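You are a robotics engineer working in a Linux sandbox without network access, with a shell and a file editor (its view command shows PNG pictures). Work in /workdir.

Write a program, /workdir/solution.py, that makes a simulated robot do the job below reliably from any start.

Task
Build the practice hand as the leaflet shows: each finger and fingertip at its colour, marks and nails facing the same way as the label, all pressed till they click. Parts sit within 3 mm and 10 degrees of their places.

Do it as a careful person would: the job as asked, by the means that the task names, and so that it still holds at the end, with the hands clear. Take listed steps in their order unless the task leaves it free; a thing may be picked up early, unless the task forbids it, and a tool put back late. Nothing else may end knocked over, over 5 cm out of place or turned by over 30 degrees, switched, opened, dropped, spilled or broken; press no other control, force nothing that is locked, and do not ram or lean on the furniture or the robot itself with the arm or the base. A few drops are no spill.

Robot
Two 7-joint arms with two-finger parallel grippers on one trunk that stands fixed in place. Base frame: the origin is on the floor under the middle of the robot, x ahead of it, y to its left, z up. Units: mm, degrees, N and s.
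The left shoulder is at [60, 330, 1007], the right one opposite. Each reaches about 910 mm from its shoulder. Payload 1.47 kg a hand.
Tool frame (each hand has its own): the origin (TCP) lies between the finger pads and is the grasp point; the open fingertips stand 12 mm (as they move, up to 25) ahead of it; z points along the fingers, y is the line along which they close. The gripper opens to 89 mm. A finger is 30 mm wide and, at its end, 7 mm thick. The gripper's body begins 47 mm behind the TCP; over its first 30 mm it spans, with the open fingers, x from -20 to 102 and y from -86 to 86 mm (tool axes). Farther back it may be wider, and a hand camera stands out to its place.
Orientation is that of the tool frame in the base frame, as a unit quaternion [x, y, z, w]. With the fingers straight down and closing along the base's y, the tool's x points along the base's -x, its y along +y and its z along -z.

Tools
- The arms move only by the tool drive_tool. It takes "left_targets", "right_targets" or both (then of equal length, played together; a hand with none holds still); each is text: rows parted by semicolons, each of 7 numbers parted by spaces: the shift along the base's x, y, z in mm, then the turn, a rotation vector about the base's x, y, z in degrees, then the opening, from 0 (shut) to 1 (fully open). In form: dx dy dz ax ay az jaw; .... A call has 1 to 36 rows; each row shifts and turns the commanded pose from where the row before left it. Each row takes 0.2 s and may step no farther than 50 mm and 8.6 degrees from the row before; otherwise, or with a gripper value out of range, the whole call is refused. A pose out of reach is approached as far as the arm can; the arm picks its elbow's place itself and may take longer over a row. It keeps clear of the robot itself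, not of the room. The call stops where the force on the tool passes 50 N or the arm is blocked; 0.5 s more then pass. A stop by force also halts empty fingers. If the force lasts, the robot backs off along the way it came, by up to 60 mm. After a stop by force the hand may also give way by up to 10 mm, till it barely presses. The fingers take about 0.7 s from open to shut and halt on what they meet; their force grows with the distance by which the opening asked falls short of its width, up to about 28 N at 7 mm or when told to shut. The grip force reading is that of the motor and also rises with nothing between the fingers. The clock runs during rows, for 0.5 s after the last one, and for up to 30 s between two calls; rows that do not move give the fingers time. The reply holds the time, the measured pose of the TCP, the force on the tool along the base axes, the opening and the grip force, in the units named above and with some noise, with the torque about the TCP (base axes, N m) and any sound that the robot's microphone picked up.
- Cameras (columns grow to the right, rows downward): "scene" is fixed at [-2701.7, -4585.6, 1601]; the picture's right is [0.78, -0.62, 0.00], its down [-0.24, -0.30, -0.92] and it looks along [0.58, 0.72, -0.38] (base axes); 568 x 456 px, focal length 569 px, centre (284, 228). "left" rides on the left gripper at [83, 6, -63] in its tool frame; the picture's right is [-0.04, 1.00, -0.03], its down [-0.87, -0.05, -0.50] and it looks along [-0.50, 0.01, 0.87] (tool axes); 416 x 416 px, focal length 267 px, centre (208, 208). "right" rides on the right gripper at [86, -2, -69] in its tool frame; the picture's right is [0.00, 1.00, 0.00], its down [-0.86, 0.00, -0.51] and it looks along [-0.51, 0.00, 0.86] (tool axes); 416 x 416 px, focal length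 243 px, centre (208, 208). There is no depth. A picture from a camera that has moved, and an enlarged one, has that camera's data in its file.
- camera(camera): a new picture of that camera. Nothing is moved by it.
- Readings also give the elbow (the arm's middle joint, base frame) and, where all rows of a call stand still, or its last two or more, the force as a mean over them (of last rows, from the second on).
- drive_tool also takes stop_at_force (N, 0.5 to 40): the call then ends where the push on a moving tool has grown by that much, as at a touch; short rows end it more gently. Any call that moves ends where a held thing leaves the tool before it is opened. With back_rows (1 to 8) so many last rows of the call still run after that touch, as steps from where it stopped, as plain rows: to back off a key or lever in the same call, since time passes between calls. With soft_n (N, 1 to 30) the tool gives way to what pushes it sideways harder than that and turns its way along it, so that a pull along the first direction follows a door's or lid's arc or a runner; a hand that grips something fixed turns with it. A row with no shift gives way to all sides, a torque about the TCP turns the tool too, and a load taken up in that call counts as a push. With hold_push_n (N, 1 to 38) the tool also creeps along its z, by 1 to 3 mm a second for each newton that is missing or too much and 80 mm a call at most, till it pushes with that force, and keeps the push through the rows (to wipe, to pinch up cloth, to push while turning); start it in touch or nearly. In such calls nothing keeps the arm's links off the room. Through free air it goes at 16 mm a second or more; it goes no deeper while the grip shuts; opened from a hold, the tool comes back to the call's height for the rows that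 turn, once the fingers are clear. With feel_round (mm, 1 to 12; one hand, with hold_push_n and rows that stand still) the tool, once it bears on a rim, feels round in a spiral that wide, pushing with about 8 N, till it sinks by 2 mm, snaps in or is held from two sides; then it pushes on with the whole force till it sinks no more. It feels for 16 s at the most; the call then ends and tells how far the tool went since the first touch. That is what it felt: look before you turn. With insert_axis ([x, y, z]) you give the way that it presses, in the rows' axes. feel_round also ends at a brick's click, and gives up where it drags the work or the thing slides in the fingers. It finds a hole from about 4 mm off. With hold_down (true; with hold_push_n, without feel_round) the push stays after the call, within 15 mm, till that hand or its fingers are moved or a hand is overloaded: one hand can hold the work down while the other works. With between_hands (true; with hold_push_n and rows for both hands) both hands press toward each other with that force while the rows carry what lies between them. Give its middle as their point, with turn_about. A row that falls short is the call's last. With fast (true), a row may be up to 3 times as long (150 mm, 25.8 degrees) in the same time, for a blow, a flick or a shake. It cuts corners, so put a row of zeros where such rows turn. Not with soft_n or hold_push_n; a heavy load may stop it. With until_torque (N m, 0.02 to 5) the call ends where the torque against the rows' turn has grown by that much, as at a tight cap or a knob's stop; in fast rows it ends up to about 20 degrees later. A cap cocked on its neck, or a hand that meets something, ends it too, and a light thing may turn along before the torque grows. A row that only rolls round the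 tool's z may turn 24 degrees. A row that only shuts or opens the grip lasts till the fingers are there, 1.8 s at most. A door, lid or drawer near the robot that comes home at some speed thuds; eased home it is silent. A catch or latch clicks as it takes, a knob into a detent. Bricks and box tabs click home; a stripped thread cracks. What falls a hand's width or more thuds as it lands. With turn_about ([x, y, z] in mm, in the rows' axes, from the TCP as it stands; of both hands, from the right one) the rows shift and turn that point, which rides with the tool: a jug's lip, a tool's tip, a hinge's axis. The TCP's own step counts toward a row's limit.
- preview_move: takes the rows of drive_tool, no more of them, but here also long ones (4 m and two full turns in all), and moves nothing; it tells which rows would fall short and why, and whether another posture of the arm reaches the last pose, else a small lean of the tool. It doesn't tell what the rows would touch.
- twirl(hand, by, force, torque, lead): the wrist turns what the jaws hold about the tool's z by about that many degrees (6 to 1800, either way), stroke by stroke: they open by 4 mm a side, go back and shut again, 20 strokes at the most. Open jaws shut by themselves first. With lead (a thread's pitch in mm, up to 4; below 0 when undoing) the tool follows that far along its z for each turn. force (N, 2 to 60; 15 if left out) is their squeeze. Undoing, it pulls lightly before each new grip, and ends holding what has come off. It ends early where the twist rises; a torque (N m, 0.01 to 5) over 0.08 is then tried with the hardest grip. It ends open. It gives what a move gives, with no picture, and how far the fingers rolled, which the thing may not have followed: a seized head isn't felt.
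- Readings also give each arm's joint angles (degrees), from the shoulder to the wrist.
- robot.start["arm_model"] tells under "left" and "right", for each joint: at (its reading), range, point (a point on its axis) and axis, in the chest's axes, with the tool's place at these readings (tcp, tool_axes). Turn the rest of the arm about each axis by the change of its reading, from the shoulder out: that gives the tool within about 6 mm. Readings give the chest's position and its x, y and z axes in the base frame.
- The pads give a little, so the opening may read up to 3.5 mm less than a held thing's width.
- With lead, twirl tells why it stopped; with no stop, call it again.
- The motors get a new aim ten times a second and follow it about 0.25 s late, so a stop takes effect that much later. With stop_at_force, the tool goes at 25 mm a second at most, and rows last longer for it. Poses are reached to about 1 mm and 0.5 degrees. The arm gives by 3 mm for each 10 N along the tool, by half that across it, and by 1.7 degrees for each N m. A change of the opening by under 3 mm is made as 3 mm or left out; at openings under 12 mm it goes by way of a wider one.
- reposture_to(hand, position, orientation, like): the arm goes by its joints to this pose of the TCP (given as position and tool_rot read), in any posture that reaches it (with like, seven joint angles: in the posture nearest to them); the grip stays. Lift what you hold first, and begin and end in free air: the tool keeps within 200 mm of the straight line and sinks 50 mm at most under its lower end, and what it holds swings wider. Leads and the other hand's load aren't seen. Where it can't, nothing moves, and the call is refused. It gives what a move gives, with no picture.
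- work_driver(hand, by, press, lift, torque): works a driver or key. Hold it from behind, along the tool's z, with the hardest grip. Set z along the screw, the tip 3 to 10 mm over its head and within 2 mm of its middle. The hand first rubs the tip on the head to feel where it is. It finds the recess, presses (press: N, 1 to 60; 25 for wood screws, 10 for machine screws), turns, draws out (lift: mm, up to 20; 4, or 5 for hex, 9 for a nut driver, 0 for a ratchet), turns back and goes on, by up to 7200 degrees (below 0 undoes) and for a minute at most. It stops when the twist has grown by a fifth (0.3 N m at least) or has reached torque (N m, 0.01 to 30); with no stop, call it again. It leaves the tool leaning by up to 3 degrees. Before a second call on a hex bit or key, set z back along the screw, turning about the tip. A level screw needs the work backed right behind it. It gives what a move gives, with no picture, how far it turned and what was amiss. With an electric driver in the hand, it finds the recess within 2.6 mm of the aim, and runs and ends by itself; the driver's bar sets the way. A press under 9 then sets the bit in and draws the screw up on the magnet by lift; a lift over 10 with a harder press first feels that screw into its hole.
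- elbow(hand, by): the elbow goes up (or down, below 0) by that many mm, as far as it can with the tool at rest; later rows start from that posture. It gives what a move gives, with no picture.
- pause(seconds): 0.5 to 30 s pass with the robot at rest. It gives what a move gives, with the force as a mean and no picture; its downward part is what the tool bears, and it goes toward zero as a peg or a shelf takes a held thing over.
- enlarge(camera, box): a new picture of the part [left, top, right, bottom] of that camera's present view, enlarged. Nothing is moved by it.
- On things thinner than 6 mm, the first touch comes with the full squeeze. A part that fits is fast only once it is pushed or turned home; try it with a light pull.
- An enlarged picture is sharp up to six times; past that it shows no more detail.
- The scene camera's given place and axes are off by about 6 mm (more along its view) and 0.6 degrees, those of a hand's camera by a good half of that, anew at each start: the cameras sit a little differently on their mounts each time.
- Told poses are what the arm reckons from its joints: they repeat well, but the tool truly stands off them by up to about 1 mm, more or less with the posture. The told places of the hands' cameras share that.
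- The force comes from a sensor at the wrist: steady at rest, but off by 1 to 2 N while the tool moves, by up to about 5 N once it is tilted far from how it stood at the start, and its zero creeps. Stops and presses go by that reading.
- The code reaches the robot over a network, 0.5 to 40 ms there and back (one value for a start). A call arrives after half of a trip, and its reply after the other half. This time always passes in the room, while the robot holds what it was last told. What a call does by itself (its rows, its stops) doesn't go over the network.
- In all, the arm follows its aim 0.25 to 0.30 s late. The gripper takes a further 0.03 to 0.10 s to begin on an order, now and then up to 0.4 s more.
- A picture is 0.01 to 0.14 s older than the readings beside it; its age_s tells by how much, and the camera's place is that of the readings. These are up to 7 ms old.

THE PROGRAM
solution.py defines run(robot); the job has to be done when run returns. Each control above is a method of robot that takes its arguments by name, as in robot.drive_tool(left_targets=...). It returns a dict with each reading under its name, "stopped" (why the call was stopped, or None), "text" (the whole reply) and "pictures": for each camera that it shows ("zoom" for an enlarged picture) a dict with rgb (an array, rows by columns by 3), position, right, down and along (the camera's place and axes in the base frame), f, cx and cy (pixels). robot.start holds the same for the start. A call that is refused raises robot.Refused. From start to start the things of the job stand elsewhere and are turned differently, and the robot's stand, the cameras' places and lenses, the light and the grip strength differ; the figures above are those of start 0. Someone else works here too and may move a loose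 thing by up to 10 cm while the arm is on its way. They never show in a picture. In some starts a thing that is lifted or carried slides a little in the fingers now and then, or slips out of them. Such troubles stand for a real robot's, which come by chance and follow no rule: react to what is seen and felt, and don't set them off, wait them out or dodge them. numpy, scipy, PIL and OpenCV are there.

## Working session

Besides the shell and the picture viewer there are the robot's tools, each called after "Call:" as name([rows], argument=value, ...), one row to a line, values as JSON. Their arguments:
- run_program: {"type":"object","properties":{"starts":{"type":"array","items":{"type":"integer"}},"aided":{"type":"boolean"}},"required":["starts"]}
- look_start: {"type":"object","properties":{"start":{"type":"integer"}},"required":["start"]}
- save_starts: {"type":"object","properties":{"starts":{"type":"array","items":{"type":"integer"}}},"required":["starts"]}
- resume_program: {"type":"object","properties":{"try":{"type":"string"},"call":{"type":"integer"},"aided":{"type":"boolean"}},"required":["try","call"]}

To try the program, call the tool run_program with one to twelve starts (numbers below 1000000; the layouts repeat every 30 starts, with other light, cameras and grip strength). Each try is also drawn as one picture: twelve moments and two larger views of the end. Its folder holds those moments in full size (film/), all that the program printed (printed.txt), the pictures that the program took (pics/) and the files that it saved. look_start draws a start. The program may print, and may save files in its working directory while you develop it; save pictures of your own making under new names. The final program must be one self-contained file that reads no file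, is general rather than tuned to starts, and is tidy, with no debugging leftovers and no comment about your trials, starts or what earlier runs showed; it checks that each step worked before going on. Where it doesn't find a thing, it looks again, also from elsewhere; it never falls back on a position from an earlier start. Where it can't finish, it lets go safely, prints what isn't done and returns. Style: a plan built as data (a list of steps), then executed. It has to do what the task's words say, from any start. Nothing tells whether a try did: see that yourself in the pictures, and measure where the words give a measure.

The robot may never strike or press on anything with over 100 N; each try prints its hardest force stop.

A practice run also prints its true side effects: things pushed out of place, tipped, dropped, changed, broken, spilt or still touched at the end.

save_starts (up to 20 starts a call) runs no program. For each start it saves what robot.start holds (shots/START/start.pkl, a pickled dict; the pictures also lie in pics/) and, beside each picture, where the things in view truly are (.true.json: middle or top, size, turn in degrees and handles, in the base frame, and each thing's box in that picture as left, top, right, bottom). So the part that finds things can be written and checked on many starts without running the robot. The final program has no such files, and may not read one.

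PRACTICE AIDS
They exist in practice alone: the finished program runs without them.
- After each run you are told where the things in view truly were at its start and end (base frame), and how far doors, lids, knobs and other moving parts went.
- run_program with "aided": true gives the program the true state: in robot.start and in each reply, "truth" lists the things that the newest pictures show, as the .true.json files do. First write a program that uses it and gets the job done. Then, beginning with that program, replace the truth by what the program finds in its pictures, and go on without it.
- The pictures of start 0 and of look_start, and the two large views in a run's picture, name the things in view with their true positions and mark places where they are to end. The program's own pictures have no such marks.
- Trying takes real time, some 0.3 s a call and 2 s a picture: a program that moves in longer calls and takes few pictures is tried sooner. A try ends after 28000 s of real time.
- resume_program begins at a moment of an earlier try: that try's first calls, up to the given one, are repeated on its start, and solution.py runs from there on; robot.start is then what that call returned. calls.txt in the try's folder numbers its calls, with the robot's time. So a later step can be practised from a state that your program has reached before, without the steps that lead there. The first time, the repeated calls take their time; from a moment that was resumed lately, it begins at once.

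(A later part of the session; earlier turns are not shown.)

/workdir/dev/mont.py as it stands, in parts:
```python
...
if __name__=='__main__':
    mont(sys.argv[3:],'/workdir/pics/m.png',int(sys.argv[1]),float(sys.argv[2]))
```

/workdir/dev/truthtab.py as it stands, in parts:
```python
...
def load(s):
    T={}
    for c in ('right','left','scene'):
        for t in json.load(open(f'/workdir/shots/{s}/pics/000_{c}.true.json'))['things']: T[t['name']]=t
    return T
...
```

Call:
run_program(starts=[0], aided=true)

```text
start 0: the program ran to its end; ended at 18 s after 19 calls; force stops 0; side effects: none; picture: runs/008_start0/film.png
truly, at the start (base frame, mm): practice hand stand middle [629.0, 219.0, 780.0], turned 90.0 degrees; plastic palm middle [687.0, 431.0, 779.0], turned -30.0 degrees; plastic thumb middle [564.0, 17.0, 771.0], turned -12.0 degrees; plastic index finger middle [645.0, 23.0, 771.0], turned -11.0 degrees; plastic long finger middle [658.0, -174.0, 803.0], turned -78.0 degrees; plastic ring finger middle [673.0, -19.0, 801.0], turned -80.0 degrees; plastic little finger middle [636.0, -43.0, 771.0], turned 144.0 degrees; red fingertip middle [599.0, -85.0, 780.0], turned 99.0 degrees; yellow fingertip middle [607.0, 4.0, 771.0], turned 18.0 degrees; teal fingertip middle [566.0, -137.0, 771.0], turned -15.0 degrees; purple fingertip middle [587.0, -102.0, 771.0], turned 153.0 degrees; pink fingertip middle [576.0, -47.0, 780.0], turned 83.0 degrees; pink parts board middle [636.0, -71.0, 766.0], turned -88.0 degrees; grey parts board middle [625.0, 433.0, 766.0], turned -65.0 degrees; gel brush middle [788.0, 132.0, 761.0], turned -89.0 degrees
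truly, at the end (base frame, mm): practice hand stand middle [629.0, 219.0, 780.0], turned 90.0 degrees; plastic palm middle [687.0, 431.0, 779.0], turned -30.0 degrees; plastic thumb middle [564.0, 17.0, 771.0], turned -12.0 degrees; plastic index finger middle [645.0, 23.0, 771.0], turned -11.0 degrees; plastic ring finger middle [673.0, -19.0, 801.0], turned -80.0 degrees; plastic little finger middle [636.0, -43.0, 771.0], turned 144.0 degrees; red fingertip middle [599.0, -85.0, 780.0], turned 99.0 degrees; yellow fingertip middle [607.0, 4.0, 771.0], turned 18.0 degrees; purple fingertip middle [587.0, -102.0, 771.0], turned 153.0 degrees; pink fingertip middle [576.0, -47.0, 780.0], turned 83.0 degrees; pink parts board middle [636.0, -71.0, 766.0], turned -88.0 degrees
t: 2.6
left_position: [429.3, 130.1, 1050.4]
left_tool_rot: [-0.644, 0.765, 0.0, 0.001]
left_wrist_force: [-0.1, 0.0, 0.0]
left_torque: [-0.01, 0.01, 0.0]
left_opening: 88.9
left_grasp_force: 0.0
left_joint angles: [61.2, -13.3, -29.2, 115.3, -6.7, 76.5, -65.6]
left_elbow: [71.0, 362.0, 1303.1]
right_position: [441.4, -136.3, 10
t: 5.7
left_position: [431.5, 130.3, 1050.1]
left_tool_rot: [1.0, 0.0, 0.0, 0.0]
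left_wrist_force: [0.1, 0.0, -0.1]
left_torque: [-0.01, 0.0, -0.01]
left_opening: 88.9
left_grasp_force: 0.0
left_joint angles: [51.5, -12.0, -20.8, 115.1, -4.5, 76.2, 32.1]
left_elbow: [65.9, 352.0, 1304.0]
right_position: [441.5, -136.3, 1061.3]
r
1138.7]
right_tool_rot: [-0.544, 0.715, 0.311, 0.309]
right_wrist_force: [0.0, 0.2, 0.8]
right_torque: [-0.13, 0.02, 0.02]
right_opening: 88.9
right_grasp_force: 0.1
right_joint angles: [136.5, -115.8, -30.5, 126.1, -71.4, 100.2, -175.4]
right_elbow: [284.0, -506.0, 919.9]
right hand out of reach, approached as far as the arm can: row 13 (row 13: joint 2, 7 at its end (1 is at the shoulder); short by 5.0 mm and 7.0 degrees)
right joints allow a turn about the tool's z of: [360.0, 0.0]
chest position: [0.3, -0.1, 1007.1]
chest axes: [[1.0, 0.0001, 0.0], [-0.0001, 1.0, 0.0], [0.0, 0.0, 1.0]]
t: 13.3
left_position: [429.8, 129.7, 1050.1]
left_tool_rot: [0.706, 0.708, 0.0, 0.0]
left_wrist_force: [0.0, -0.1, -0.2]
left_torque: [0.0, 0.0, 0.0]
left_opening: 17.5
left_grasp_force: 0.0
left_joint angles: [40.3, -11.6, -10.6, 115.4, -2.2, 76.0, 120.6]
left_elbow: [59.9, 343.3, 1303.8]
right_position: [429.2, -146.1, 1139.2
```

```bash
cd /workdir; cat > dev/rect.py <<'EOF'
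import numpy as np, cv2
def proj(pic,P):
    d=np.asarray(P,float)-pic['position']
    z=d@pic['along']
    return np.stack([pic['cx']+pic['f']*(d@pic['right'])/z, pic['cy']+pic['f']*(d@pic['down'])/z],-1)
def rectify(pic,O,u,v,ur,vr,res,grid=10,lab=2):
    us=np.arange(ur[0],ur[1],res); vs=np.arange(vr[0],vr[1],res)
    U,V=np.meshgrid(us,vs)
    P=np.asarray(O)+U[...,None]*np.asarray(u)+V[...,None]*np.asarray(v)
    q=(proj(pic,P)-0.5).astype(np.float32)
    im=cv2.remap(np.ascontiguousarray(pic['rgb']),q[...,0],q[...,1],cv2.INTER_CUBIC)
    im=(255*(im/255.)**0.7).astype(np.uint8)
    if grid:
        ov=im.copy()
        for a in range(int(np.ceil(ur[0]/grid))*grid,int(ur[1]),grid):
            x=int(round((a-ur[0])/res)); cv2.line(ov,(x,0),(x,im.shape[0]),(255,0,0) if a==0 else (0,255,255),1)
        for a in range(int(np.ceil(vr[0]/grid))*grid,int(vr[1]),grid):
            y=int(round((a-vr[0])/res)); cv2.line(ov,(0,y),(im.shape[1],y),(255,0,0) if a==0 else (0,255,255),1)
        im=cv2.addWeighted(im,0.75,ov,0.25,0)
        for a in range(int(np.ceil(ur[0]/grid/lab))*grid*lab,int(ur[1]),grid*lab):
            cv2.putText(im,str(a),(int((a-ur[0])/res)-8,10),0,0.33,(255,255,0),1)
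        for a in range(int(np.ceil(vr[0]/grid/lab))*grid*lab,int(vr[1]),grid*lab):
            cv2.putText(im,str(a),(1,int((a-vr[0])/res)+4),0,0.33,(255,255,0),1)
    return im
def save(ims,cols,out='/workdir/pics/m.png'):
    h=max(i.shape[0] for i in ims); w=max(i.shape[1] for i in ims)
    rows=(len(ims)+cols-1)//cols
    W=np.zeros((h*rows,w*cols,3),np.uint8)
    for k,i in enumerate(ims): W[(k//cols)*h:(k//cols)*h+i.shape[0],(k%cols)*w:(k%cols)*w+i.shape[1]]=i
    cv2.imwrite(out,W[...,::-1])
EOF
python3 - <<'EOF'
import sys; sys.path.insert(0,'dev')
from rect import *
import pickle
log=pickle.load(open('runs/008_start0/log.pkl','rb'))
ims=[]
for i,l in enumerate(log): print(i,l['name'],l['open'])
for i in (1,2,5,8):
    l=log[i]
    u=l['LR'][:,0] if 'side' in l['name'] else l['LR'][:,1]
    ims.append(rectify(l['pic'],l['Lp'],u,l['LR'][:,2],(-140,150),(-220,50),0.5))
save(ims,2)
EOF
```

```text
0 side 88.9
1 side 88.9
2 side20 17.5
3 side20z 17.5
4 front20 17.5
5 front20 17.5
6 front20z 17.5
7 front40 35.7
8 front89 88.9
9 front0 0.0
```

View /workdir/pics/m.png

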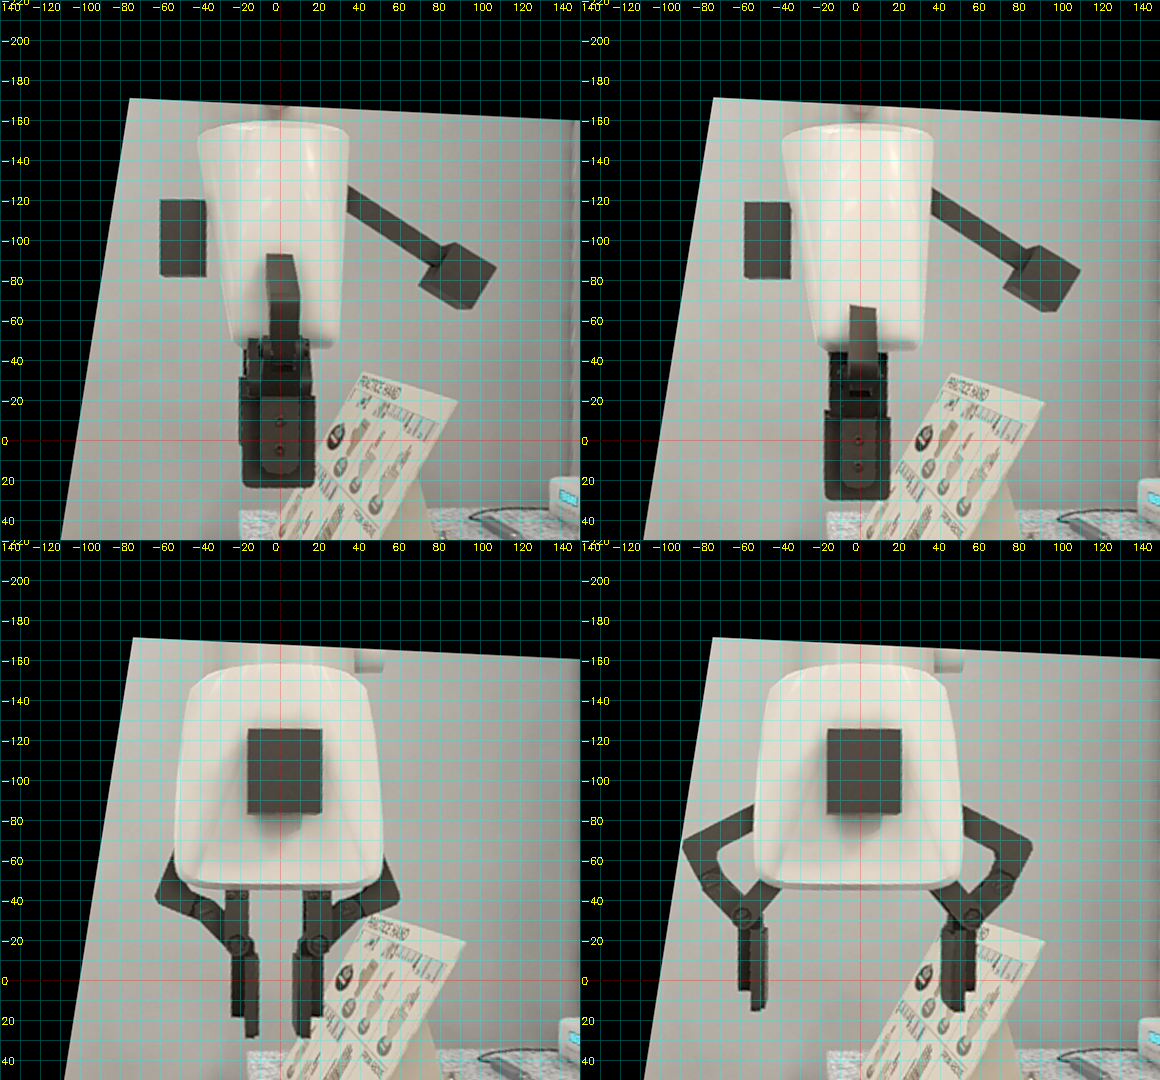

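```bash
cd /workdir; cat > dev/base1.py <<'EOF'
import numpy as np, cv2, time, os, sys, pickle
from scipy.spatial.transform import Rotation as Rot
UP=np.array([0,0,1.])
def unit(v):
    v=np.asarray(v,float); return v/np.linalg.norm(v)
def frame(z,x):
    z=unit(z); x=np.asarray(x,float); x=unit(x-z*(x@z)); return np.column_stack([x,np.cross(z,x),z])
def hd(deg): return np.array([np.cos(np.radians(deg)),np.sin(np.radians(deg)),0])
def rz(deg): return Rot.from_euler('z',deg,degrees=True).as_matrix()
def wrap(a): return (a+180)%360-180
DOWN=np.diag([1.,-1,-1])
def split(R):
    z=R[:,2]; ax=np.cross(-UP,z); s=np.linalg.norm(ax)
    v=ax/s*np.arctan2(s,-z[2]) if s>1e-9 else np.zeros(3)
    R0=Rot.from_rotvec(-v).as_matrix()@R
    return v,np.degrees(np.arctan2(R0[1,0],R0[0,0]))
def join(v,yaw): return Rot.from_rotvec(v).as_matrix()@rz(yaw)@DOWN
class Arm:
    def __init__(s,robot,side):
        s.r=robot; s.side=side; s.upd(robot.start); s.jaw=s.last[side+'_opening']/89
        s.sh=np.array([60,330 if side=='left' else -330,1007.])
        pic=robot.start['pictures'].get(side)
        if pic is None: pic=robot.camera(camera=side)['pictures'][side]
        s.cp=s.R.T@(np.array(pic['position'])-s.p)
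        s.cR=s.R.T@np.column_stack([pic['right'],pic['down'],pic['along']])
        s.log=[]
    def upd(s,rep):
        s.p=np.array(rep[s.side+'_position']); s.R=Rot.from_quat(rep[s.side+'_tool_rot']).as_matrix(); s.last=rep
        s.q=np.array(rep[s.side+'_joint angles']); s.F=np.array(rep[s.side+'_wrist_force'])
    def azim(s,p): return np.degrees(np.arctan2(p[1]-s.sh[1],p[0]-s.sh[0]))
    def rows(s,rows,**kw):
        rep=s.r.drive_tool(**{s.side+'_targets':';'.join(' '.join('%.3f'%v for v in r) for r in rows)},**kw)
        s.upd(rep); return rep
    def go(s,p,R=None,jaw=None,step=45,**kw):
        if R is None: R=s.R
        if jaw is not None: s.jaw=jaw
        p=np.array(p,float)
        v0,y0=split(s.R); v1,y1=split(R)
        j7=s.q[6]*(1 if s.side=='left' else -1)
        r0=j7+wrap(y0-s.azim(s.p)-j7); r1=wrap(y1-s.azim(p))
        y0=r0+s.azim(s.p); y1=r1+s.azim(p)
        if abs(wrap(y1-y0))<15: y1=y0+wrap(y1-y0)
        n=int(max(1,np.ceil(np.linalg.norm(p-s.p)/step),np.ceil((abs(y1-y0)+np.degrees(np.linalg.norm(v1-v0)))/8)))
        rows=[];Rp=s.R
        for k in range(1,n+1):
            Rk=join(v0+(v1-v0)*k/n,y0+(y1-y0)*k/n)
            rows.append([*((p-s.p)/n),*Rot.from_matrix(Rk@Rp.T).as_rotvec(degrees=True),s.jaw]); Rp=Rk
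        for i in range(0,n,36): rep=s.rows(rows[i:i+36],**kw)
        if 'out of reach' in rep['text']: print('REACH',[l for l in rep['text'].split('\n') if 'reach' in l])
        return rep
    def grip(s,mm):
        s.jaw=mm/89; return s.rows([[0,0,0,0,0,0,s.jaw]])
    def look(s,target,dist,along,down):
        along=unit(along); down=np.asarray(down,float); down=unit(down-along*(down@along))
        C=np.column_stack([np.cross(down,along),down,along])
        R=C@s.cR.T
        p=np.array(target)-along*dist-R@s.cp
        return s.go(p,R)
    def shot(s,name,target=None,size=None):
        if target is None: rep=s.r.camera(camera=s.side); pic=rep['pictures'][s.side]
        else:
            f=s.r.start['pictures'][s.side]['f'] if s.side in s.r.start['pictures'] else 250
            d=s.cR.T@(s.R.T@(np.array(target)-s.p)-s.cp); u,v=208+f*d[:2]/d[2]; h=max(35,min(208,f*size/2/d[2]))
            u=np.clip(u,h,416-h); v=np.clip(v,h,416-h)
            rep=s.r.enlarge(camera=s.side,box=[int(u-h),int(v-h),int(u-h)+int(2*h),int(v-h)+int(2*h)]); pic=rep['pictures']['zoom']
        s.log.append(dict(name=name,pic=pic,p=s.p.copy(),R=s.R.copy(),side=s.side,open=s.last[s.side+'_opening'],truth=rep.get('truth')))
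        return pic
    def say(s,tag,rep=None):
        rep=rep or s.last
        extra=[l for l in rep['text'].split('\n') if not l.startswith(('left_','right_','chest','t:')) and 'joints allow' not in l]
        print(tag,'t',rep.get('t'),s.p,'F',s.F,'T',rep[s.side+'_torque'],'open',rep[s.side+'_opening'],'g',rep[s.side+'_grasp_force'],'stop',rep['stopped'],extra)
EOF
cat dev/base1.py > solution.py; cat >> solution.py <<'EOF'
def run(robot):
    T={t['name']:t for t in robot.start['truth']}
    L=Arm(robot,'left'); R=Arm(robot,'right')
    # palm: front (local -y) faces yaw 109-90=19 deg, i.e. away from the robot
    c=np.array(T['plastic palm']['centre']); st=np.array(T['practice hand stand']['centre'])
    for az,el,d in ((-71,30,260),(-30,25,260),(19,20,260),(-20,60,230),(-20,85,200)):
        al=hd(az)*np.cos(np.radians(el))-UP*np.sin(np.radians(el))
        L.go(L.p+[0,0,max(0,1010-L.p[2])]); L.look(c,d,al,hd(az)+UP*0.5); L.shot('palm',c,170); L.shot('full')
        if el in (30,20,85): L.shot('stand',st,140)
    L.go([450,300,1050],frame(-UP,[1,0,0]))
    c=np.array(T['plastic long finger']['centre']); c2=np.array(T['red fingertip']['centre'])
    for az,el,d in ((0,25,200),(50,25,200),(20,50,180),(20,80,200)):
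        al=hd(az)*np.cos(np.radians(el))-UP*np.sin(np.radians(el))
        R.go(R.p+[0,0,max(0,950-R.p[2])]); R.look((c+c2)/2+[0,-20,0],d+30,al,hd(az)+UP*0.5); R.shot('full')
        R.shot('long',c,100); R.shot('tip',c2,50)
    pickle.dump(L.log+R.log,open('log.pkl','wb'))
EOF
```

```text
(no output)
```

Call:
run_program(starts=[2], aided=true)

```text
start 2: the program ran to its end; ended at 61 s after 48 calls; force stops 0; side effects: none; picture: runs/009_start2/film.png
truly, at the start (base frame, mm): practice hand stand middle [635.0, 9.0, 792.0], turned -111.0 degrees; plastic palm middle [665.0, 180.0, 831.0], turned 109.0 degrees; plastic index finger middle [687.0, -157.0, 812.0], turned 87.0 degrees; plastic long finger middle [690.0, -107.0, 816.0], turned 87.0 degrees; plastic ring finger middle [678.0, -307.0, 814.0], turned -88.0 degrees; plastic little finger middle [684.0, -207.0, 806.0], turned -93.0 degrees; red fingertip middle [609.0, -170.0, 793.0], turned 93.0 degrees; yellow fingertip middle [662.0, -383.0, 777.0], turned -84.0 degrees; teal fingertip middle [566.0, -182.0, 783.0], turned -65.0 degrees; purple fingertip middle [573.0, -256.0, 783.0], turned -164.0 degrees; pink fingertip middle [575.0, -126.0, 783.0], turned -146.0 degrees; grey parts board middle [691.0, 202.0, 778.0], turned -78.0 degrees; pink parts board middle [644.0, -205.0, 779.0], turned -93.0 degrees
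truly, at the end (base frame, mm): practice hand stand middle [635.0, 9.0, 792.0], turned -111.0 degrees; plastic palm middle [665.0, 180.0, 831.0], turned 109.0 degrees; plastic thumb middle [729.0, -315.0, 782.0], turned 42.0 degrees; plastic index finger middle [687.0, -157.0, 812.0], turned 87.0 degrees; plastic long finger middle [690.0, -107.0, 816.0], turned 87.0 degrees; plastic ring finger middle [678.0, -307.0, 814.0], turned -88.0 degrees; plastic little finger middle [684.0, -207.0, 806.0], turned -93.0 degrees; red fingertip middle [609.0, -170.0, 793.0], turned 93.0 degrees; teal fingertip middle [566.0, -182.0, 783.0], turned -65.0 degrees; purple fingertip middle [573.0, -256.0, 783.0], turned -164.0 degrees; pink fingertip middle [575.0, -126.0, 783.0], turned -146.0 degrees; pink parts board middle [644.0, -205.0, 779.0], turned -93.0 degrees; gel brush middle [788.0, -116.0, 774.0], turned -106.0 degrees; gel brush middle [837.0, -90.0, 774.0], turned -96.0 degrees; cotton pad middle [849.0, -309.0, 773.0], its own corners [[818.0, -280.0, 772.0], [818.0, -329.0, 772.0], [878.0, -339.0, 772.0], [879.0, -288.0, 772.0]], 100% lying open; gel brush middle [881.0, -97.0, 774.0], turned -92.0 degrees
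REACH ['left hand out of reach, approached as far as the arm can: row 2 (row 2: the arm is stretched; short by 11.0 mm and 3.0 degrees)']
REACH ['right hand out of reach, approached as far as the arm can: row 7 (row 7: joint 1, 7 at its end (1 is at the shoulder); short by 4.0 mm and 2.0 degrees)']
REACH ['right hand out of reach, approached as far as the arm can: row 1 (row 1: joint 1, 7 at its end (1 is at the shoulder); short by 10.0 mm and 5.0 degrees)']
```

```bash
cd /workdir; python3 - <<'EOF'
import sys; sys.path.insert(0,'dev')
from rect import *
import pickle
log=pickle.load(open('runs/009_start2/log.pkl','rb'))
print([(i,l['name']) for i,l in enumerate(log)])
save([cv2.putText(l['pic']['rgb'].copy(),str(i),(5,20),0,0.6,(255,255,0),2) for i,l in enumerate(log) if l['name'] in('palm','stand','long','tip')],4)
EOF
```

```text
[(0, 'palm'), (1, 'full'), (2, 'stand'), (3, 'palm'), (4, 'full'), (5, 'palm'), (6, 'full'), (7, 'stand'), (8, 'palm'), (9, 'full'), (10, 'palm'), (11, 'full'), (12, 'stand'), (13, 'full'), (14, 'long'), (15, 'tip'), (16, 'full'), (17, 'long'), (18, 'tip'), (19, 'full'), (20, 'long'), (21, 'tip'), (22, 'full'), (23, 'long'), (24, 'tip')]
```

View /workdir/pics/m.png

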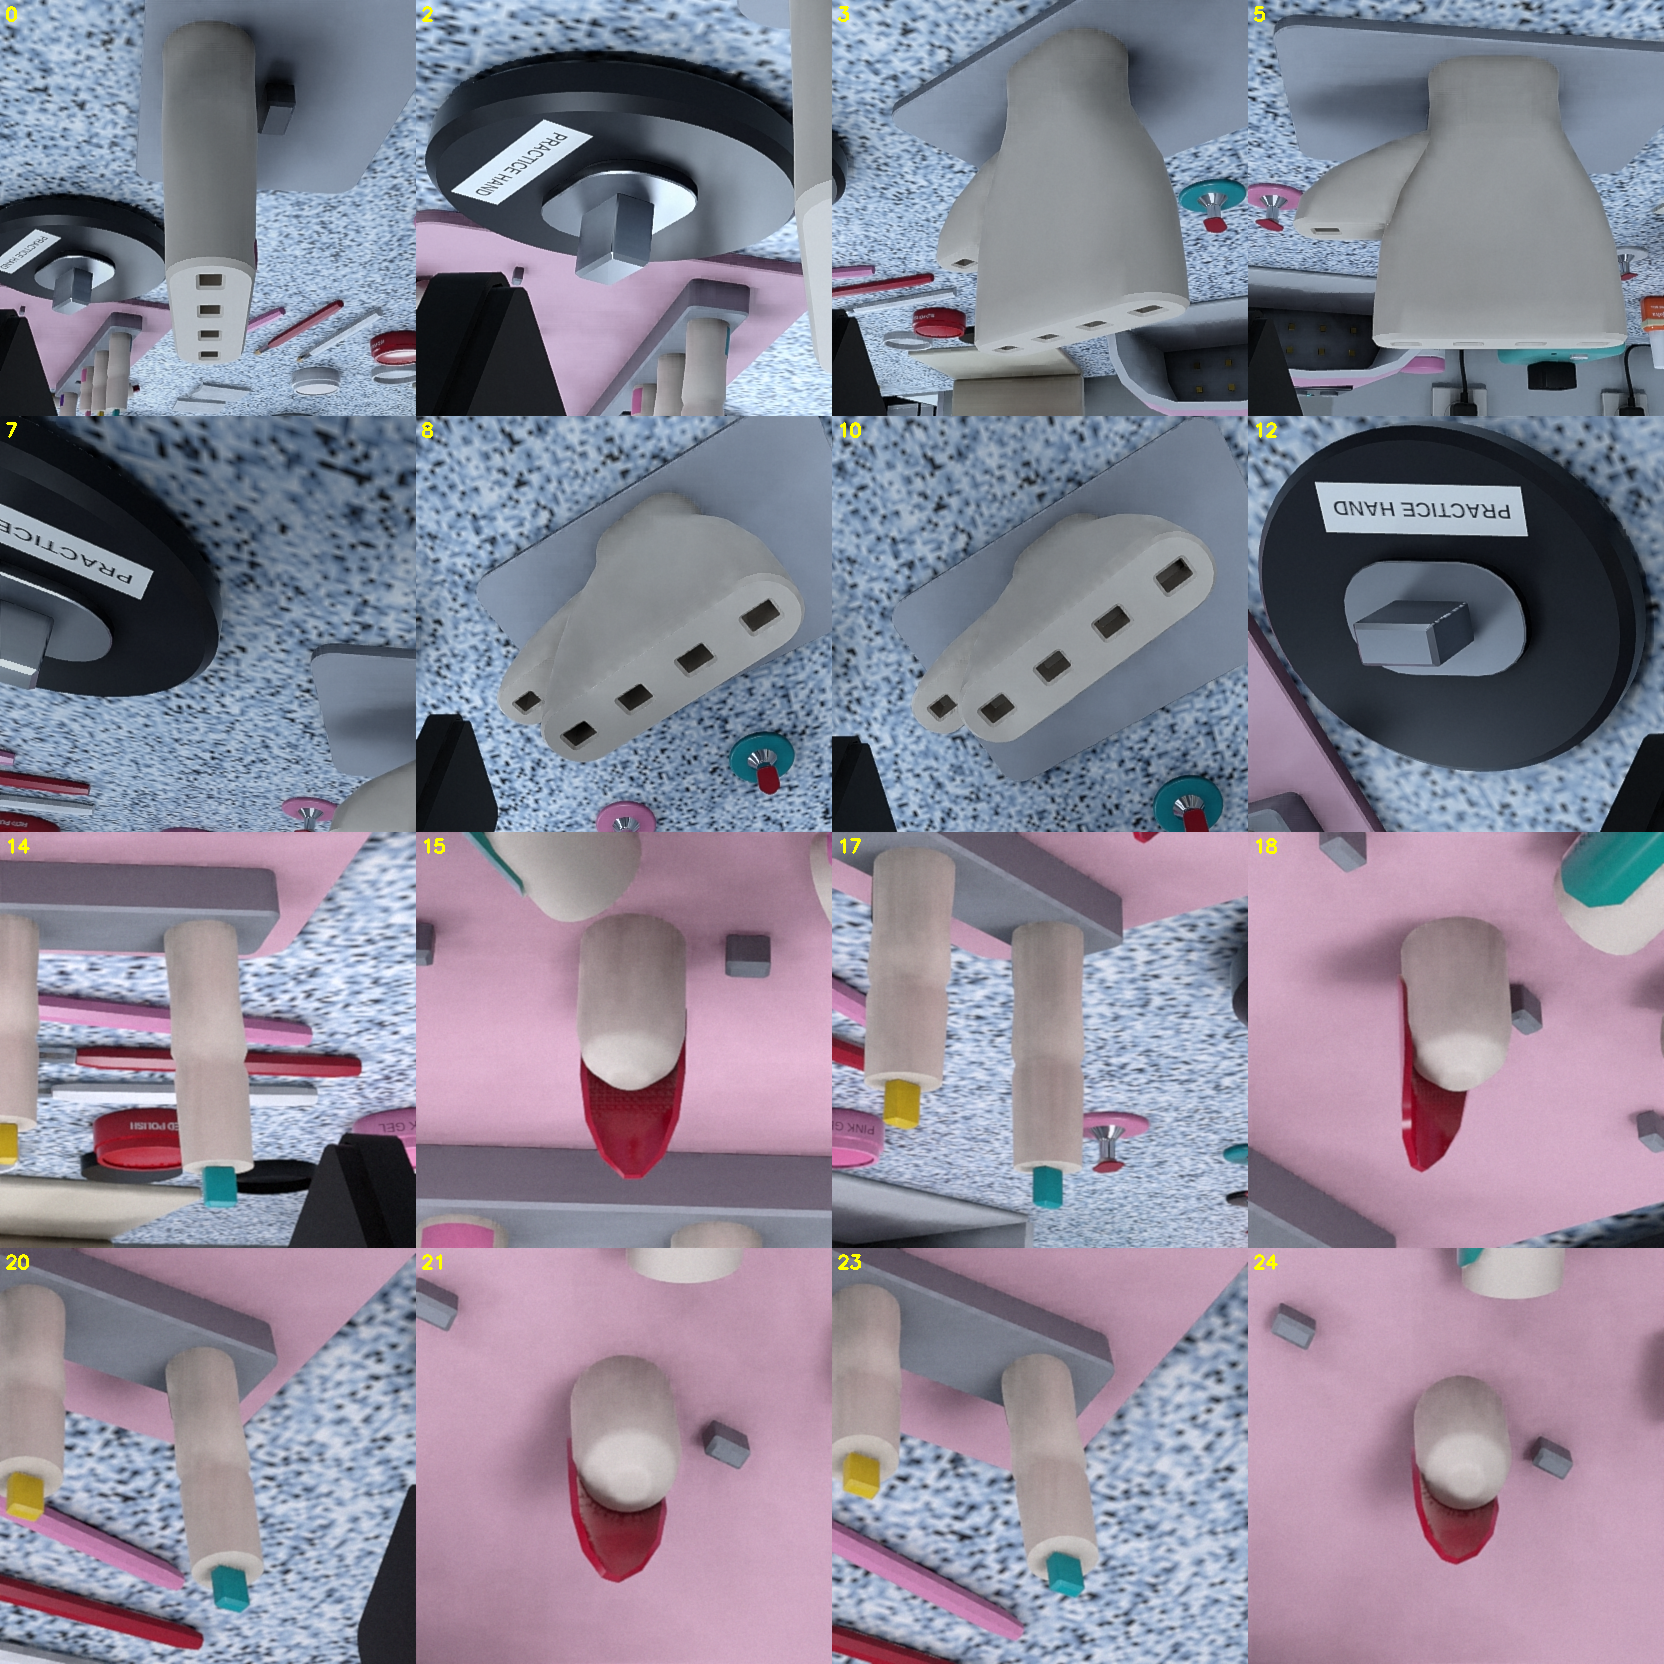

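```bash
cd /workdir; python3 - <<'EOF'
import sys; sys.path.insert(0,'dev')
from rect import *
from base1 import *
import pickle
log=pickle.load(open('runs/009_start2/log.pkl','rb'))
X=hd(109);Y=hd(199)
O=np.array([665,180,775])+17*X
ims=[rectify(log[5]['pic'],O,X,-UP,(-90,60),(-130,10),0.25),
 rectify(log[10]['pic'],O+112*UP,X,-Y,(-90,60),(-30,30),0.25)]
ims[1]=np.vstack([ims[1],rectify(log[12]['pic'],np.array([635,9,815]),hd(-111),-hd(-21),(-90,60),(-40,40),0.25)])
f=rectify(log[14]['pic'],np.array([690,-107,776]),hd(90),-UP,(-20,20),(-90,5),0.17,5)
t=rectify(log[15]['pic'],np.array([609,-170,775]),hd(90),-UP,(-20,20),(-50,5),0.1,5)
ims.append(np.hstack([f[:550],t[:550]])[:,:600])
ims.append(rectify(log[2]['pic'],np.array([635,9,769]),hd(0),-UP,(-75,75),(-70,40),0.25))
save(ims,2)
EOF
```

```text
(no output)
```

View /workdir/pics/m.png

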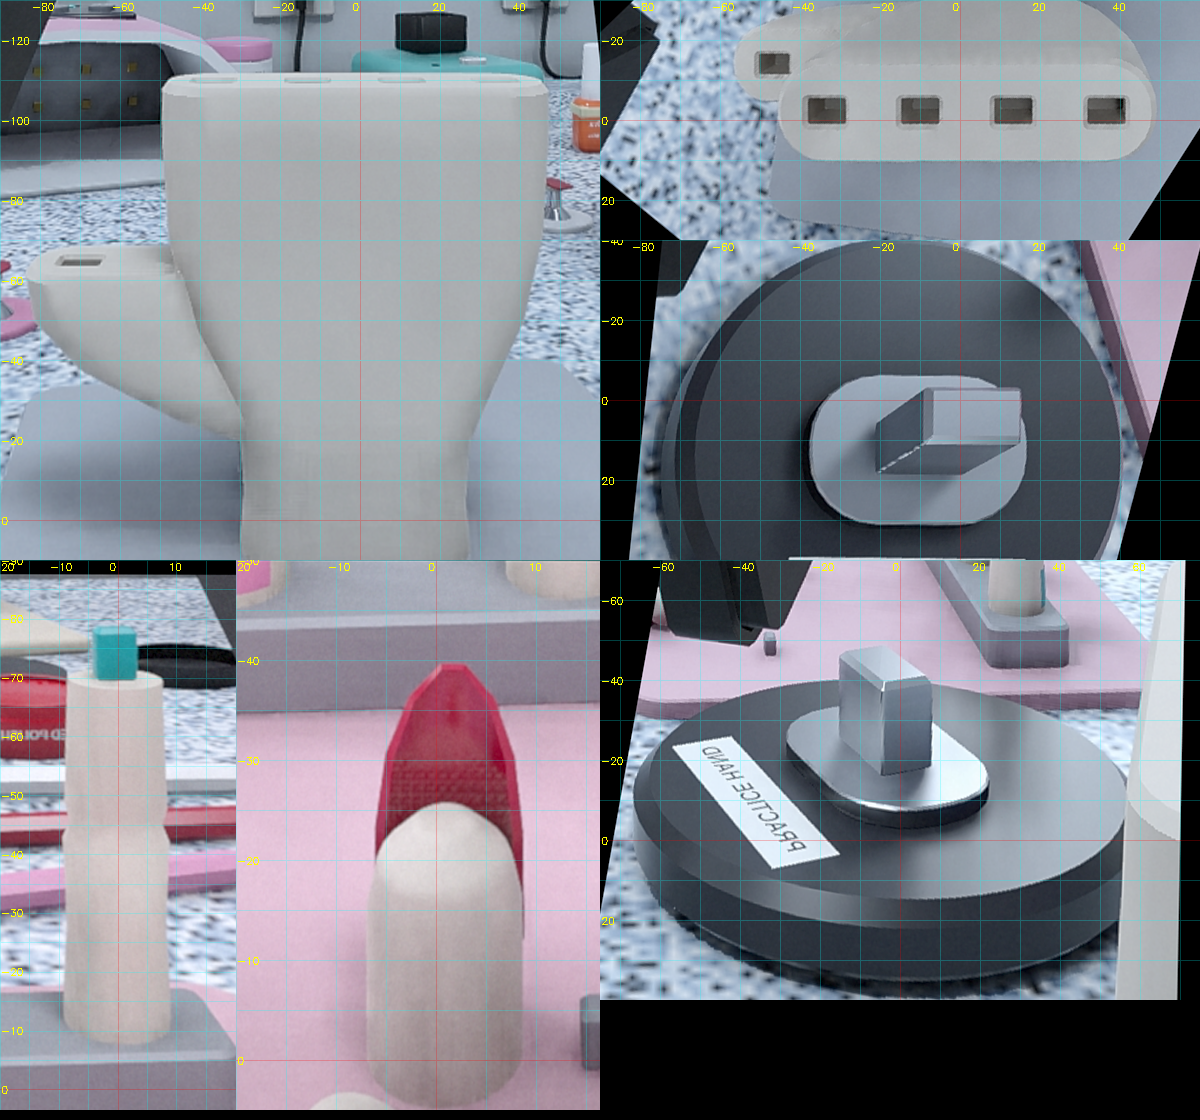

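```bash
cd /workdir; cat dev/base1.py > solution.py; cat >> solution.py <<'EOF'
def tr(rep,n):
    for t in rep.get('truth',[]):
        if t['name']==n: return t['centre'],t['yaw'],t['tilt']
def run(robot):
    T={t['name']:t for t in robot.start['truth']}
    L=Arm(robot,'left'); R=Arm(robot,'right')
    O=np.array(T['plastic palm']['centre'])+17*hd(109)+56*UP
    S=np.array([635,9,769.])
    L.go(O+60*UP,frame(-UP,hd(-71)),45/89); L.go(O-3*UP); L.say('down'); L.grip(0); L.say('grip')
    L.go(O+70*UP); L.rows([[0]*6+[0]]*3); L.say('lift'); L.shot('held')
    L.go(S+UP*(46+112+20),frame(-UP,hd(69))); L.go(S+UP*(46+112+2)); L.rows([[0]*6+[0]]*3);L.say('above'); L.shot('held')
    L.go(L.p-35*UP,step=3,stop_at_force=6); L.say('touch')
    for f in (10,15,20,25,30,36):
        rep=L.rows([[0]*6+[0]]*6,hold_push_n=f); L.say('push %d'%f)
    L.grip(45); L.say('open'); L.go(L.p+60*UP); L.shot('after'); print(tr(robot.camera(camera='left'),'plastic palm'))
    top=S+UP*(24+112)
    L.go([500,250,1050])
    # long finger
    c=np.array(T['plastic long finger']['centre']); ft=c+40*UP
    R.go(ft+60*UP,frame(-UP,hd(87)),32/89); R.go(ft-5*UP); R.say('down'); R.grip(0); R.say('grip')
    R.go(R.p+40*UP,step=10); R.rows([[0]*6+[0]]*3);R.say('lift'); R.shot('held'); R.shot('heldz',R.p-30*UP,100)
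    R.go(R.p+150*UP)
    sock=top-11.5*hd(-111)
    R.go(sock+UP*(75+8),frame(-UP,hd(-111))); R.rows([[0]*6+[0]]*3); R.say('above'); R.shot('heldz',R.p-50*UP,100)
    R.go(R.p-30*UP,step=3,stop_at_force=4); R.say('touch')
    R.shot('heldz',R.p-50*UP,100)
    pickle.dump(L.log+R.log,open('log.pkl','wb'))
EOF
```

```text
(no output)
```

Call:
run_program(starts=[2], aided=true)

```text
start 2: the program ran to its end; ended at 48 s after 35 calls; force stops 0; side effects: ph long is still touched; picture: runs/010_start2/film.png
truly, at the start (base frame, mm): practice hand stand middle [635.0, 9.0, 792.0], turned -111.0 degrees; plastic palm middle [665.0, 180.0, 831.0], turned 109.0 degrees; plastic index finger middle [687.0, -157.0, 812.0], turned 87.0 degrees; plastic long finger middle [690.0, -107.0, 816.0], turned 87.0 degrees; plastic ring finger middle [678.0, -307.0, 814.0], turned -88.0 degrees; plastic little finger middle [684.0, -207.0, 806.0], turned -93.0 degrees; red fingertip middle [609.0, -170.0, 793.0], turned 93.0 degrees; yellow fingertip middle [662.0, -383.0, 777.0], turned -84.0 degrees; teal fingertip middle [566.0, -182.0, 783.0], turned -65.0 degrees; purple fingertip middle [573.0, -256.0, 783.0], turned -164.0 degrees; pink fingertip middle [575.0, -126.0, 783.0], turned -146.0 degrees; grey parts board middle [691.0, 202.0, 778.0], turned -78.0 degrees; pink parts board middle [644.0, -205.0, 779.0], turned -93.0 degrees
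truly, at the end (base frame, mm): practice hand stand middle [635.0, 9.0, 792.0], turned -111.0 degrees; plastic palm middle [640.0, 24.0, 849.0], turned -111.0 degrees; plastic thumb middle [729.0, -315.0, 782.0], turned 42.0 degrees; plastic index finger middle [687.0, -157.0, 812.0], turned 87.0 degrees; plastic long finger middle [681.0, -92.0, 931.0], turned 59.0 degrees; plastic ring finger middle [678.0, -307.0, 814.0], turned -88.0 degrees; plastic little finger middle [684.0, -207.0, 806.0], turned -93.0 degrees; red fingertip middle [609.0, -170.0, 793.0], turned 93.0 degrees; yellow fingertip middle [662.0, -383.0, 777.0], turned -84.0 degrees; teal fingertip middle [566.0, -182.0, 783.0], turned -65.0 degrees; purple fingertip middle [573.0, -256.0, 783.0], turned -164.0 degrees; pink fingertip middle [575.0, -126.0, 783.0], turned -146.0 degrees; gel brush middle [788.0, -116.0, 774.0], turned -106.0 degrees; pink parts board middle [644.0, -205.0, 779.0], turned -93.0 degrees; gel brush middle [837.0, -90.0, 774.0], turned -96.0 degrees; gel brush middle [881.0, -97.0, 774.0], turned -92.0 degrees
down t 4.5 [659.6 197.  884.9] F [-0.4  0.   1. ] T [-0.01, -0.05, 0.0] open 44.9 g 0.0 stop None []
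grip t 5.7 [659.4 196.8 884.1] F [ 0.8 -0.2  0.3] T [-0.09, -0.03, 0.0] open 28.7 g 27.7 stop None []
lift t 8.0 [659.3 196.1 956.7] F [-0.3  0.  -1.6] T [0.0, -0.04, 0.0] open 28.7 g 27.9 stop None []
above t 14.1 [634.3   8.3 928.2] F [-0.1  0.3 -1.5] T [-0.05, 0.0, 0.0] open 28.7 g 27.7 stop None []
touch t 17.0 [634.6   7.9 903.4] F [-0.2 -0.5 -0.3] T [-0.06, -0.1, 0.0] open 28.7 g 27.7 stop stopped in row 12 (left hand): the force on the tool changed by as much as was asked; the commanded pose now lies on the row's line, as far along as the tool got ["stopped in row 12 (left hand): the force on the tool changed by as much as was asked; the commanded pose now lies on the row's line, as far along as the tool got"]
push 10 t 18.8 [634.7   8.  903.2] F [-2.6  0.   8.3] T [-0.07, -0.04, 0.0] open 28.7 g 28.4 stop None []
push 15 t 20.5 [634.7   8.  903.1] F [-4.   0.5 13.6] T [0.0, 0.1, 0.0] open 28.7 g 27.6 stop None []
push 20 t 22.3 [634.8   8.  903. ] F [-5.7  1.1 18.9] T [0.08, 0.25, 0.02] open 28.7 g 27.8 stop None []
push 25 t 24.1 [635.    7.9 902.9] F [-6.9  1.7 22.9] T [0.14, 0.38, 0.02] open 28.7 g 27.9 stop None []
push 30 t 25.8 [634.3   7.9 901.8] F [-9.8  3.  28.3] T [0.09, 0.46, 0.02] open 28.7 g 27.9 stop None ['heard: snap']
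push 36 t 27.6 [634.3   7.9 901.8] F [-12.8   4.1  33.9] T [0.14, 0.45, 0.03] open 28.7 g 27.6 stop None []
open t 29.8 [634.    8.1 901.8] F [-0.3  0.  -0.1] T [0.0, -0.05, 0.0] open 45.2 g 0.1 stop None []
([640.0, 24.0, 849.0], -111.0, 0)
down t 37.5 [ 690.  -106.7  852.1] F [-0.1 -0.2  0. ] T [0.03, -0.03, 0.01] open 32.0 g 0.0 stop None []
grip t 38.5 [ 689.8 -106.6  850.6] F [-0.1 -0.2 -0.4] T [0.03, -0.01, 0.01] open 17.2 g 28.0 stop None []
lift t 41.0 [ 689.8 -107.2  891.2] F [ 0.2 -0.4 -0.2] T [0.06, 0.02, 0.0] open 17.2 g 27.9 stop None []
REACH ['right hand out of reach, approached as far as the arm can: row 3 (row 3: joint 1 at its end (1 is at the shoulder); short by 7.0 mm and 0.0 degrees)']
REACH ['right hand out of reach, approached as far as the arm can: row 4 (row 4: joint 1 at its end (1 is at the shoulder); short by 4.0 mm and 4.0 degrees)']
above t 44.9 [681.2 -91.2 995.5] F [ 0.1 -0.5 -0.1] T [0.08, 0.0, 0.01] open 17.2 g 27.7 stop None []
touch t 47.5 [681.4 -91.  965.1] F [ 0.2 -0.6 -0.4] T [0.08, 0.02, 0.01] open 17.2 g 27.6 stop None []
```

```bash
cd /workdir; cat > dev/kin.py <<'EOF'
SHOULDER = {'left': np.array([60., 330., 1007.]), 'right': np.array([60., -330., 1007.])}
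MIRROR = {'left': np.array([-1, 1, -1, 1, -1, 1, -1.]), 'right': np.ones(7)}
AXES = np.array([[0, 0, 1], [0, 1, 0], [0, 0, 1], [0, -1, 0], [0, 0, -1], [0, 1, 0], [0, 0, -1.]])
LINKS = np.array([[0, 0, 0], [0, 0, 0], [52.5, 0, 293], [77.5, 0, 0], [0, 0, -342.5], [76, 0, 0], [0, 0, -247.]])
UPPER, FORE = np.hypot(52.5, 293), np.hypot(77.5, 342.5)

def forward(side, q):
    """Joint angles (n, 7) -> places after each link (n, 7, 3), tool axes (n, 3, 3)."""
    q = np.radians(np.atleast_2d(q) * MIRROR[side])
    R = np.tile(np.eye(3), (len(q), 1, 1)); p = np.tile(SHOULDER[side], (len(q), 1)); out = []
    for j in range(7):
        R = R @ Rot.from_rotvec(q[:, j, None] * AXES[j]).as_matrix()
        p = p + R @ LINKS[j]
        out.append(p)
    return np.stack(out, 1), R @ DOWN

def inverse(side, p, R):
    """Elbow-up joint angles for tool poses, and the length of arm left to spare."""
    p, R = np.atleast_2d(p), np.reshape(R, (-1, 3, 3))
    z = R[:, :, 2]
    flange = p - 247 * z - SHOULDER[side]
    fore = flange * [1, 1, 0] + [0, 0, -60]
    for _ in range(8):
        n = fore - z * np.sum(fore * z, 1)[:, None]
        n /= np.linalg.norm(n, axis=1)[:, None] + 1e-9
        w = flange - 76 * n
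        r, span = np.hypot(w[:, 0], w[:, 1]), np.linalg.norm(w, axis=1)
        d = np.clip(span, 120, UPPER + FORE - 0.01)
        lean = np.arctan2(r, w[:, 2])
        q1 = np.arctan2(w[:, 1], w[:, 0])
        q2 = lean - np.arccos((UPPER**2 + d**2 - FORE**2) / (2 * UPPER * d)) - np.arctan2(52.5, 293)
        dip = lean + np.arccos((FORE**2 + d**2 - UPPER**2) / (2 * FORE * d)) + np.arctan2(77.5, 342.5)
        out = np.stack([np.cos(q1), np.sin(q1), 0 * q1], 1)
        fore = out * np.sin(dip)[:, None] + UP * np.cos(dip)[:, None]
    across = np.cross(UP, out)
    pitch = np.cross(n, z)
    q5 = np.arctan2(np.sum(np.cross(across, pitch) * fore, 1), np.sum(across * pitch, 1))
    q6 = np.arccos(np.clip(np.sum(fore * z, 1), -1, 1))
    q7 = np.arctan2(np.sum(np.cross(n, R[:, :, 0]) * z, 1), np.sum(n * R[:, :, 0], 1))
    q = np.degrees(np.stack([q1, q2, 0 * q1, np.pi + q2 - dip, q5, q6, q7], 1))
    return q * MIRROR[side], UPPER + FORE - span
EOF
cat dev/base1.py dev/kin.py > /tmp/t.py; cat >> /tmp/t.py <<'EOF'
np.set_printoptions(precision=2,suppress=True)
for s in (0,1,5):
    d=pickle.load(open(f'shots/{s}/start.pkl','rb'))
    for side in ('left','right'):
        P,R=forward(side,d[side+'_joint angles'])
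        print(P[0,-1]-d[side+'_position'],P[0,2]-d[side+'_elbow'],(Rot.from_matrix(R[0])*Rot.from_quat(d[side+'_tool_rot']).inv()).as_rotvec(degrees=True))
rng=np.random.default_rng(0)
for side in ('left','right'):
    for k in range(6):
        p=np.array([600,0,800])+rng.normal(size=3)*50; R=join(np.r_[rng.normal(size=2)*0.5,0],rng.uniform(-180,180))
        q,sp=inverse(side,p,R); P,R2=forward(side,q); print(q,sp,P[0,-1]-p,np.abs(R2[0]-R).max().round(4))
EOF
python3 /tmp/t.py
```

```text
[ 52.76 178.97 565.71] [-0.45 -0.37  0.01] [-36.51 -59.21  22.01]
[ 62.4  -11.65 361.32] [ 0.07  0.09 -0.4 ] [ 22.92 -37.35  -5.15]
[ 34.17  49.18 564.38] [-0.53 -0.26 -0.48] [-30.48 -59.34   7.01]
[  88.31 -201.19  324.  ] [ 0.6   0.32 -0.04] [ 37.18 -30.04 -28.72]
[ 48.54 185.8  544.96] [-0.07 -0.36 -0.08] [-36.27 -57.48  22.82]
[ 108.42 -217.92  399.47] [ 0.22  0.3  -0.22] [ 38.27 -37.72 -31.02]
[[  34.34   34.34    0.     84.41  -17.28   40.26 -164.79]] [125.23] [0. 0. 0.] 0.0
[[ 21.44  42.89   0.    82.04  76.25  26.75 135.33]] [133.21] [ 0.39 -0.32  0.39] 0.0019
[[ 41.38  36.55   0.    74.59 142.91  13.45 -84.15]] [159.73] [ 61.02 -72.98  40.23] 0.2864
[[ 40.13  51.48   0.   104.33 -44.5   72.33 114.76]] [67.09] [0. 0. 0.] 0.0
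[[27.5  43.15  0.   82.88 49.28 22.53 38.33]] [130.36] [ 0.04 -0.18  0.1 ] 0.0006
[[ 37.93  47.71   0.   105.47  -8.76  72.43 -26.65]] [64.26] [0. 0. 0.] 0.0
[[ 30.73  22.58   0.    59.88 136.33  23.12 -35.72]] [217.94] [ 0.15 -0.06  0.07] 0.0005
[[ 27.15  76.9    0.   156.45  11.79 120.76 -14.97]] [-165.35] [-146.99  -75.37   -7.5 ] 0.0
[[  40.94   76.33    0.    156.45  -26.22  102.95 -160.88]] [-108.82] [-82.09 -71.2   -6.02] 0.0
[[  36.75   29.18    0.     76.22 -170.8     8.81    6.81]] [153.77] [45.05 46.43 37.8 ] 0.2104
[[ 30.64  40.17   0.   108.65  -7.37  83.96 -29.5 ]] [56.7] [ 0. -0.  0.] 0.0
[[  46.47   80.9     0.    156.45  -44.84  121.84 -115.06]] [-172.86] [-119.01 -125.3     4.23] 0.0
```

```bash
cd /workdir; python3 - <<'EOF'
s=open('dev/kin.py').read()
s=s.replace("q = np.radians(np.atleast_2d(q) * MIRROR[side])","q = np.radians(np.atleast_2d(q) * MIRROR[side] - [0, 0, 0, 180, 0, 0, 0])")
s=s.replace("[0, 0, 1], [0, -1, 0], [0, 0, -1]","[0, 0, 1], [0, 1, 0], [0, 0, -1]")
s=s.replace("np.pi + q2 - dip","dip - q2")
open('dev/kin.py','w').write(s)
EOF
cat dev/base1.py dev/kin.py > /tmp/t2.py; sed -n '/^np.set_print/,$p' /tmp/t.py >> /tmp/t2.py; python3 /tmp/t2.py | head -10
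```

```text
[ 0.15  0.51 -0.4 ] [-0.45 -0.37  0.01] [-0.02  0.05 -0.04]
[ 0.18  0.39 -0.05] [ 0.07  0.09 -0.4 ] [ 0.09 -0.09  0.01]
[-0.03  0.21  0.01] [-0.53 -0.26 -0.48] [-0.01 -0.08  0.01]
[-0.03 -0.21 -0.51] [ 0.6   0.32 -0.04] [0.02 0.07 0.01]
[-0.06 -0.12 -0.19] [-0.07 -0.36 -0.08] [ 0.1   0.03 -0.08]
[ 0.19 -0.54 -0.41] [ 0.22  0.3  -0.22] [ 0.    0.06 -0.15]
[[  34.34   34.34    0.     95.59  -17.28   40.26 -164.79]] [125.23] [0. 0. 0.] 0.0
[[ 21.44  42.89   0.    97.96  76.25  26.75 135.33]] [133.21] [ 0.39 -0.32  0.39] 0.0019
[[ 41.38  36.55   0.   105.41 142.91  13.45 -84.15]] [159.73] [ 61.02 -72.98  40.23] 0.2864
[[ 40.13  51.48   0.    75.67 -44.5   72.33 114.76]] [67.09] [0. 0. 0.] 0.0
```

```bash
cd /workdir; sed -n 18,24p runs/010_start2/calls.txt; cat >> dev/kin.py <<'EOF'
def post(s,p,R):
    q,sp=inverse(s.side,p,R)
    t0=time.time(); tt=s.last.get('t')
    rep=s.r.reposture_to(hand=s.side,position=[float(v) for v in p],orientation=[float(v) for v in Rot.from_matrix(R).as_quat()],like=[float(v) for v in q[0]])
    s.upd(rep); print('post',np.round(q[0]),np.round(sp),'->',s.q,'err',np.round(s.p-p,1),'real %.1f'%(time.time()-t0),tt,rep['t'])
    return rep
Arm.post=post
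def tr(rep,n):
    for t in rep.get('truth',[]):
        if t['name']==n: return t['centre'],t['yaw'],t['tilt']
EOF
cat dev/base1.py dev/kin.py > solution.py; cat >> solution.py <<'EOF'
def run(robot):
    L=Arm(robot,'left'); R=Arm(robot,'right')
    S=np.array([634.7,9,769.]); top=S+UP*(24+112)
    L.post([500,300,1050],frame(-UP,hd(0)))
    c=np.array([690,-107,816.]); ft=c+40*UP
    rep=R.post(ft+60*UP,frame(-UP,hd(87))); print(rep['text'])
    R.grip(32); R.go(ft-5*UP); R.say('down'); R.grip(0); R.say('grip'); g=R.p[2]-776
    R.go(R.p+40*UP,step=10); R.shot('heldz',R.p-30*UP,100)
    R.go(R.p+100*UP)
    X=hd(-111);Y=hd(-21)
    sock=top-11.5*X
    R.post(sock+UP*(g+8),frame(-UP,X)); R.shot('heldz',R.p-50*UP,100)
    for dx,dy,yaw in ((0,0,0),(1,0,0),(-1,0,0),(2,0,0),(-2,0,0),(0,1,0),(0,-1,0),(0,2,0),(0,-2,0),(0,0,6),(0,0,12)):
        p=sock+UP*(g+4)+dx*X+dy*Y
        R.go(p,frame(-UP,hd(-111+yaw))); R.go(p); e=R.p-p
        R.go(p-20*UP,step=2,stop_at_force=4); 
        d1=top[2]+g-R.p[2]
        R.rows([[0]*7]*4,hold_push_n=5)
        print(dx,dy,yaw,'err',e.round(1),'depth %.1f %.1f'%(d1,top[2]+g-R.p[2]),'off',np.round([(R.p-sock)@X,(R.p-sock)@Y],1),R.F,R.last['right_torque'],'snap' in R.last['text'])
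        R.go(p)
    p=sock+UP*(g+4); R.go(p,frame(-UP,X));R.go(p-20*UP,step=2,stop_at_force=4)
    for f in (8,12,16,20,25,30):
        rep=R.rows([[0]*6+[0]]*5,hold_push_n=f); R.say('push %d'%f)
        if 'snap' in rep['text']: break
    R.grip(32); R.go(R.p+40*UP); R.shot('after',top,150); print(tr(robot.camera(camera='right'),'plastic long finger'))
    pickle.dump(L.log+R.log,open('log.pkl','wb'))
EOF
```

```text
18 29.8 s drive_tool
19 30.8 s drive_tool
20 30.8 s camera
21 30.9 s camera
22 33.6 s drive_tool
23 36.6 s drive_tool
24 37.5 s drive_tool
```

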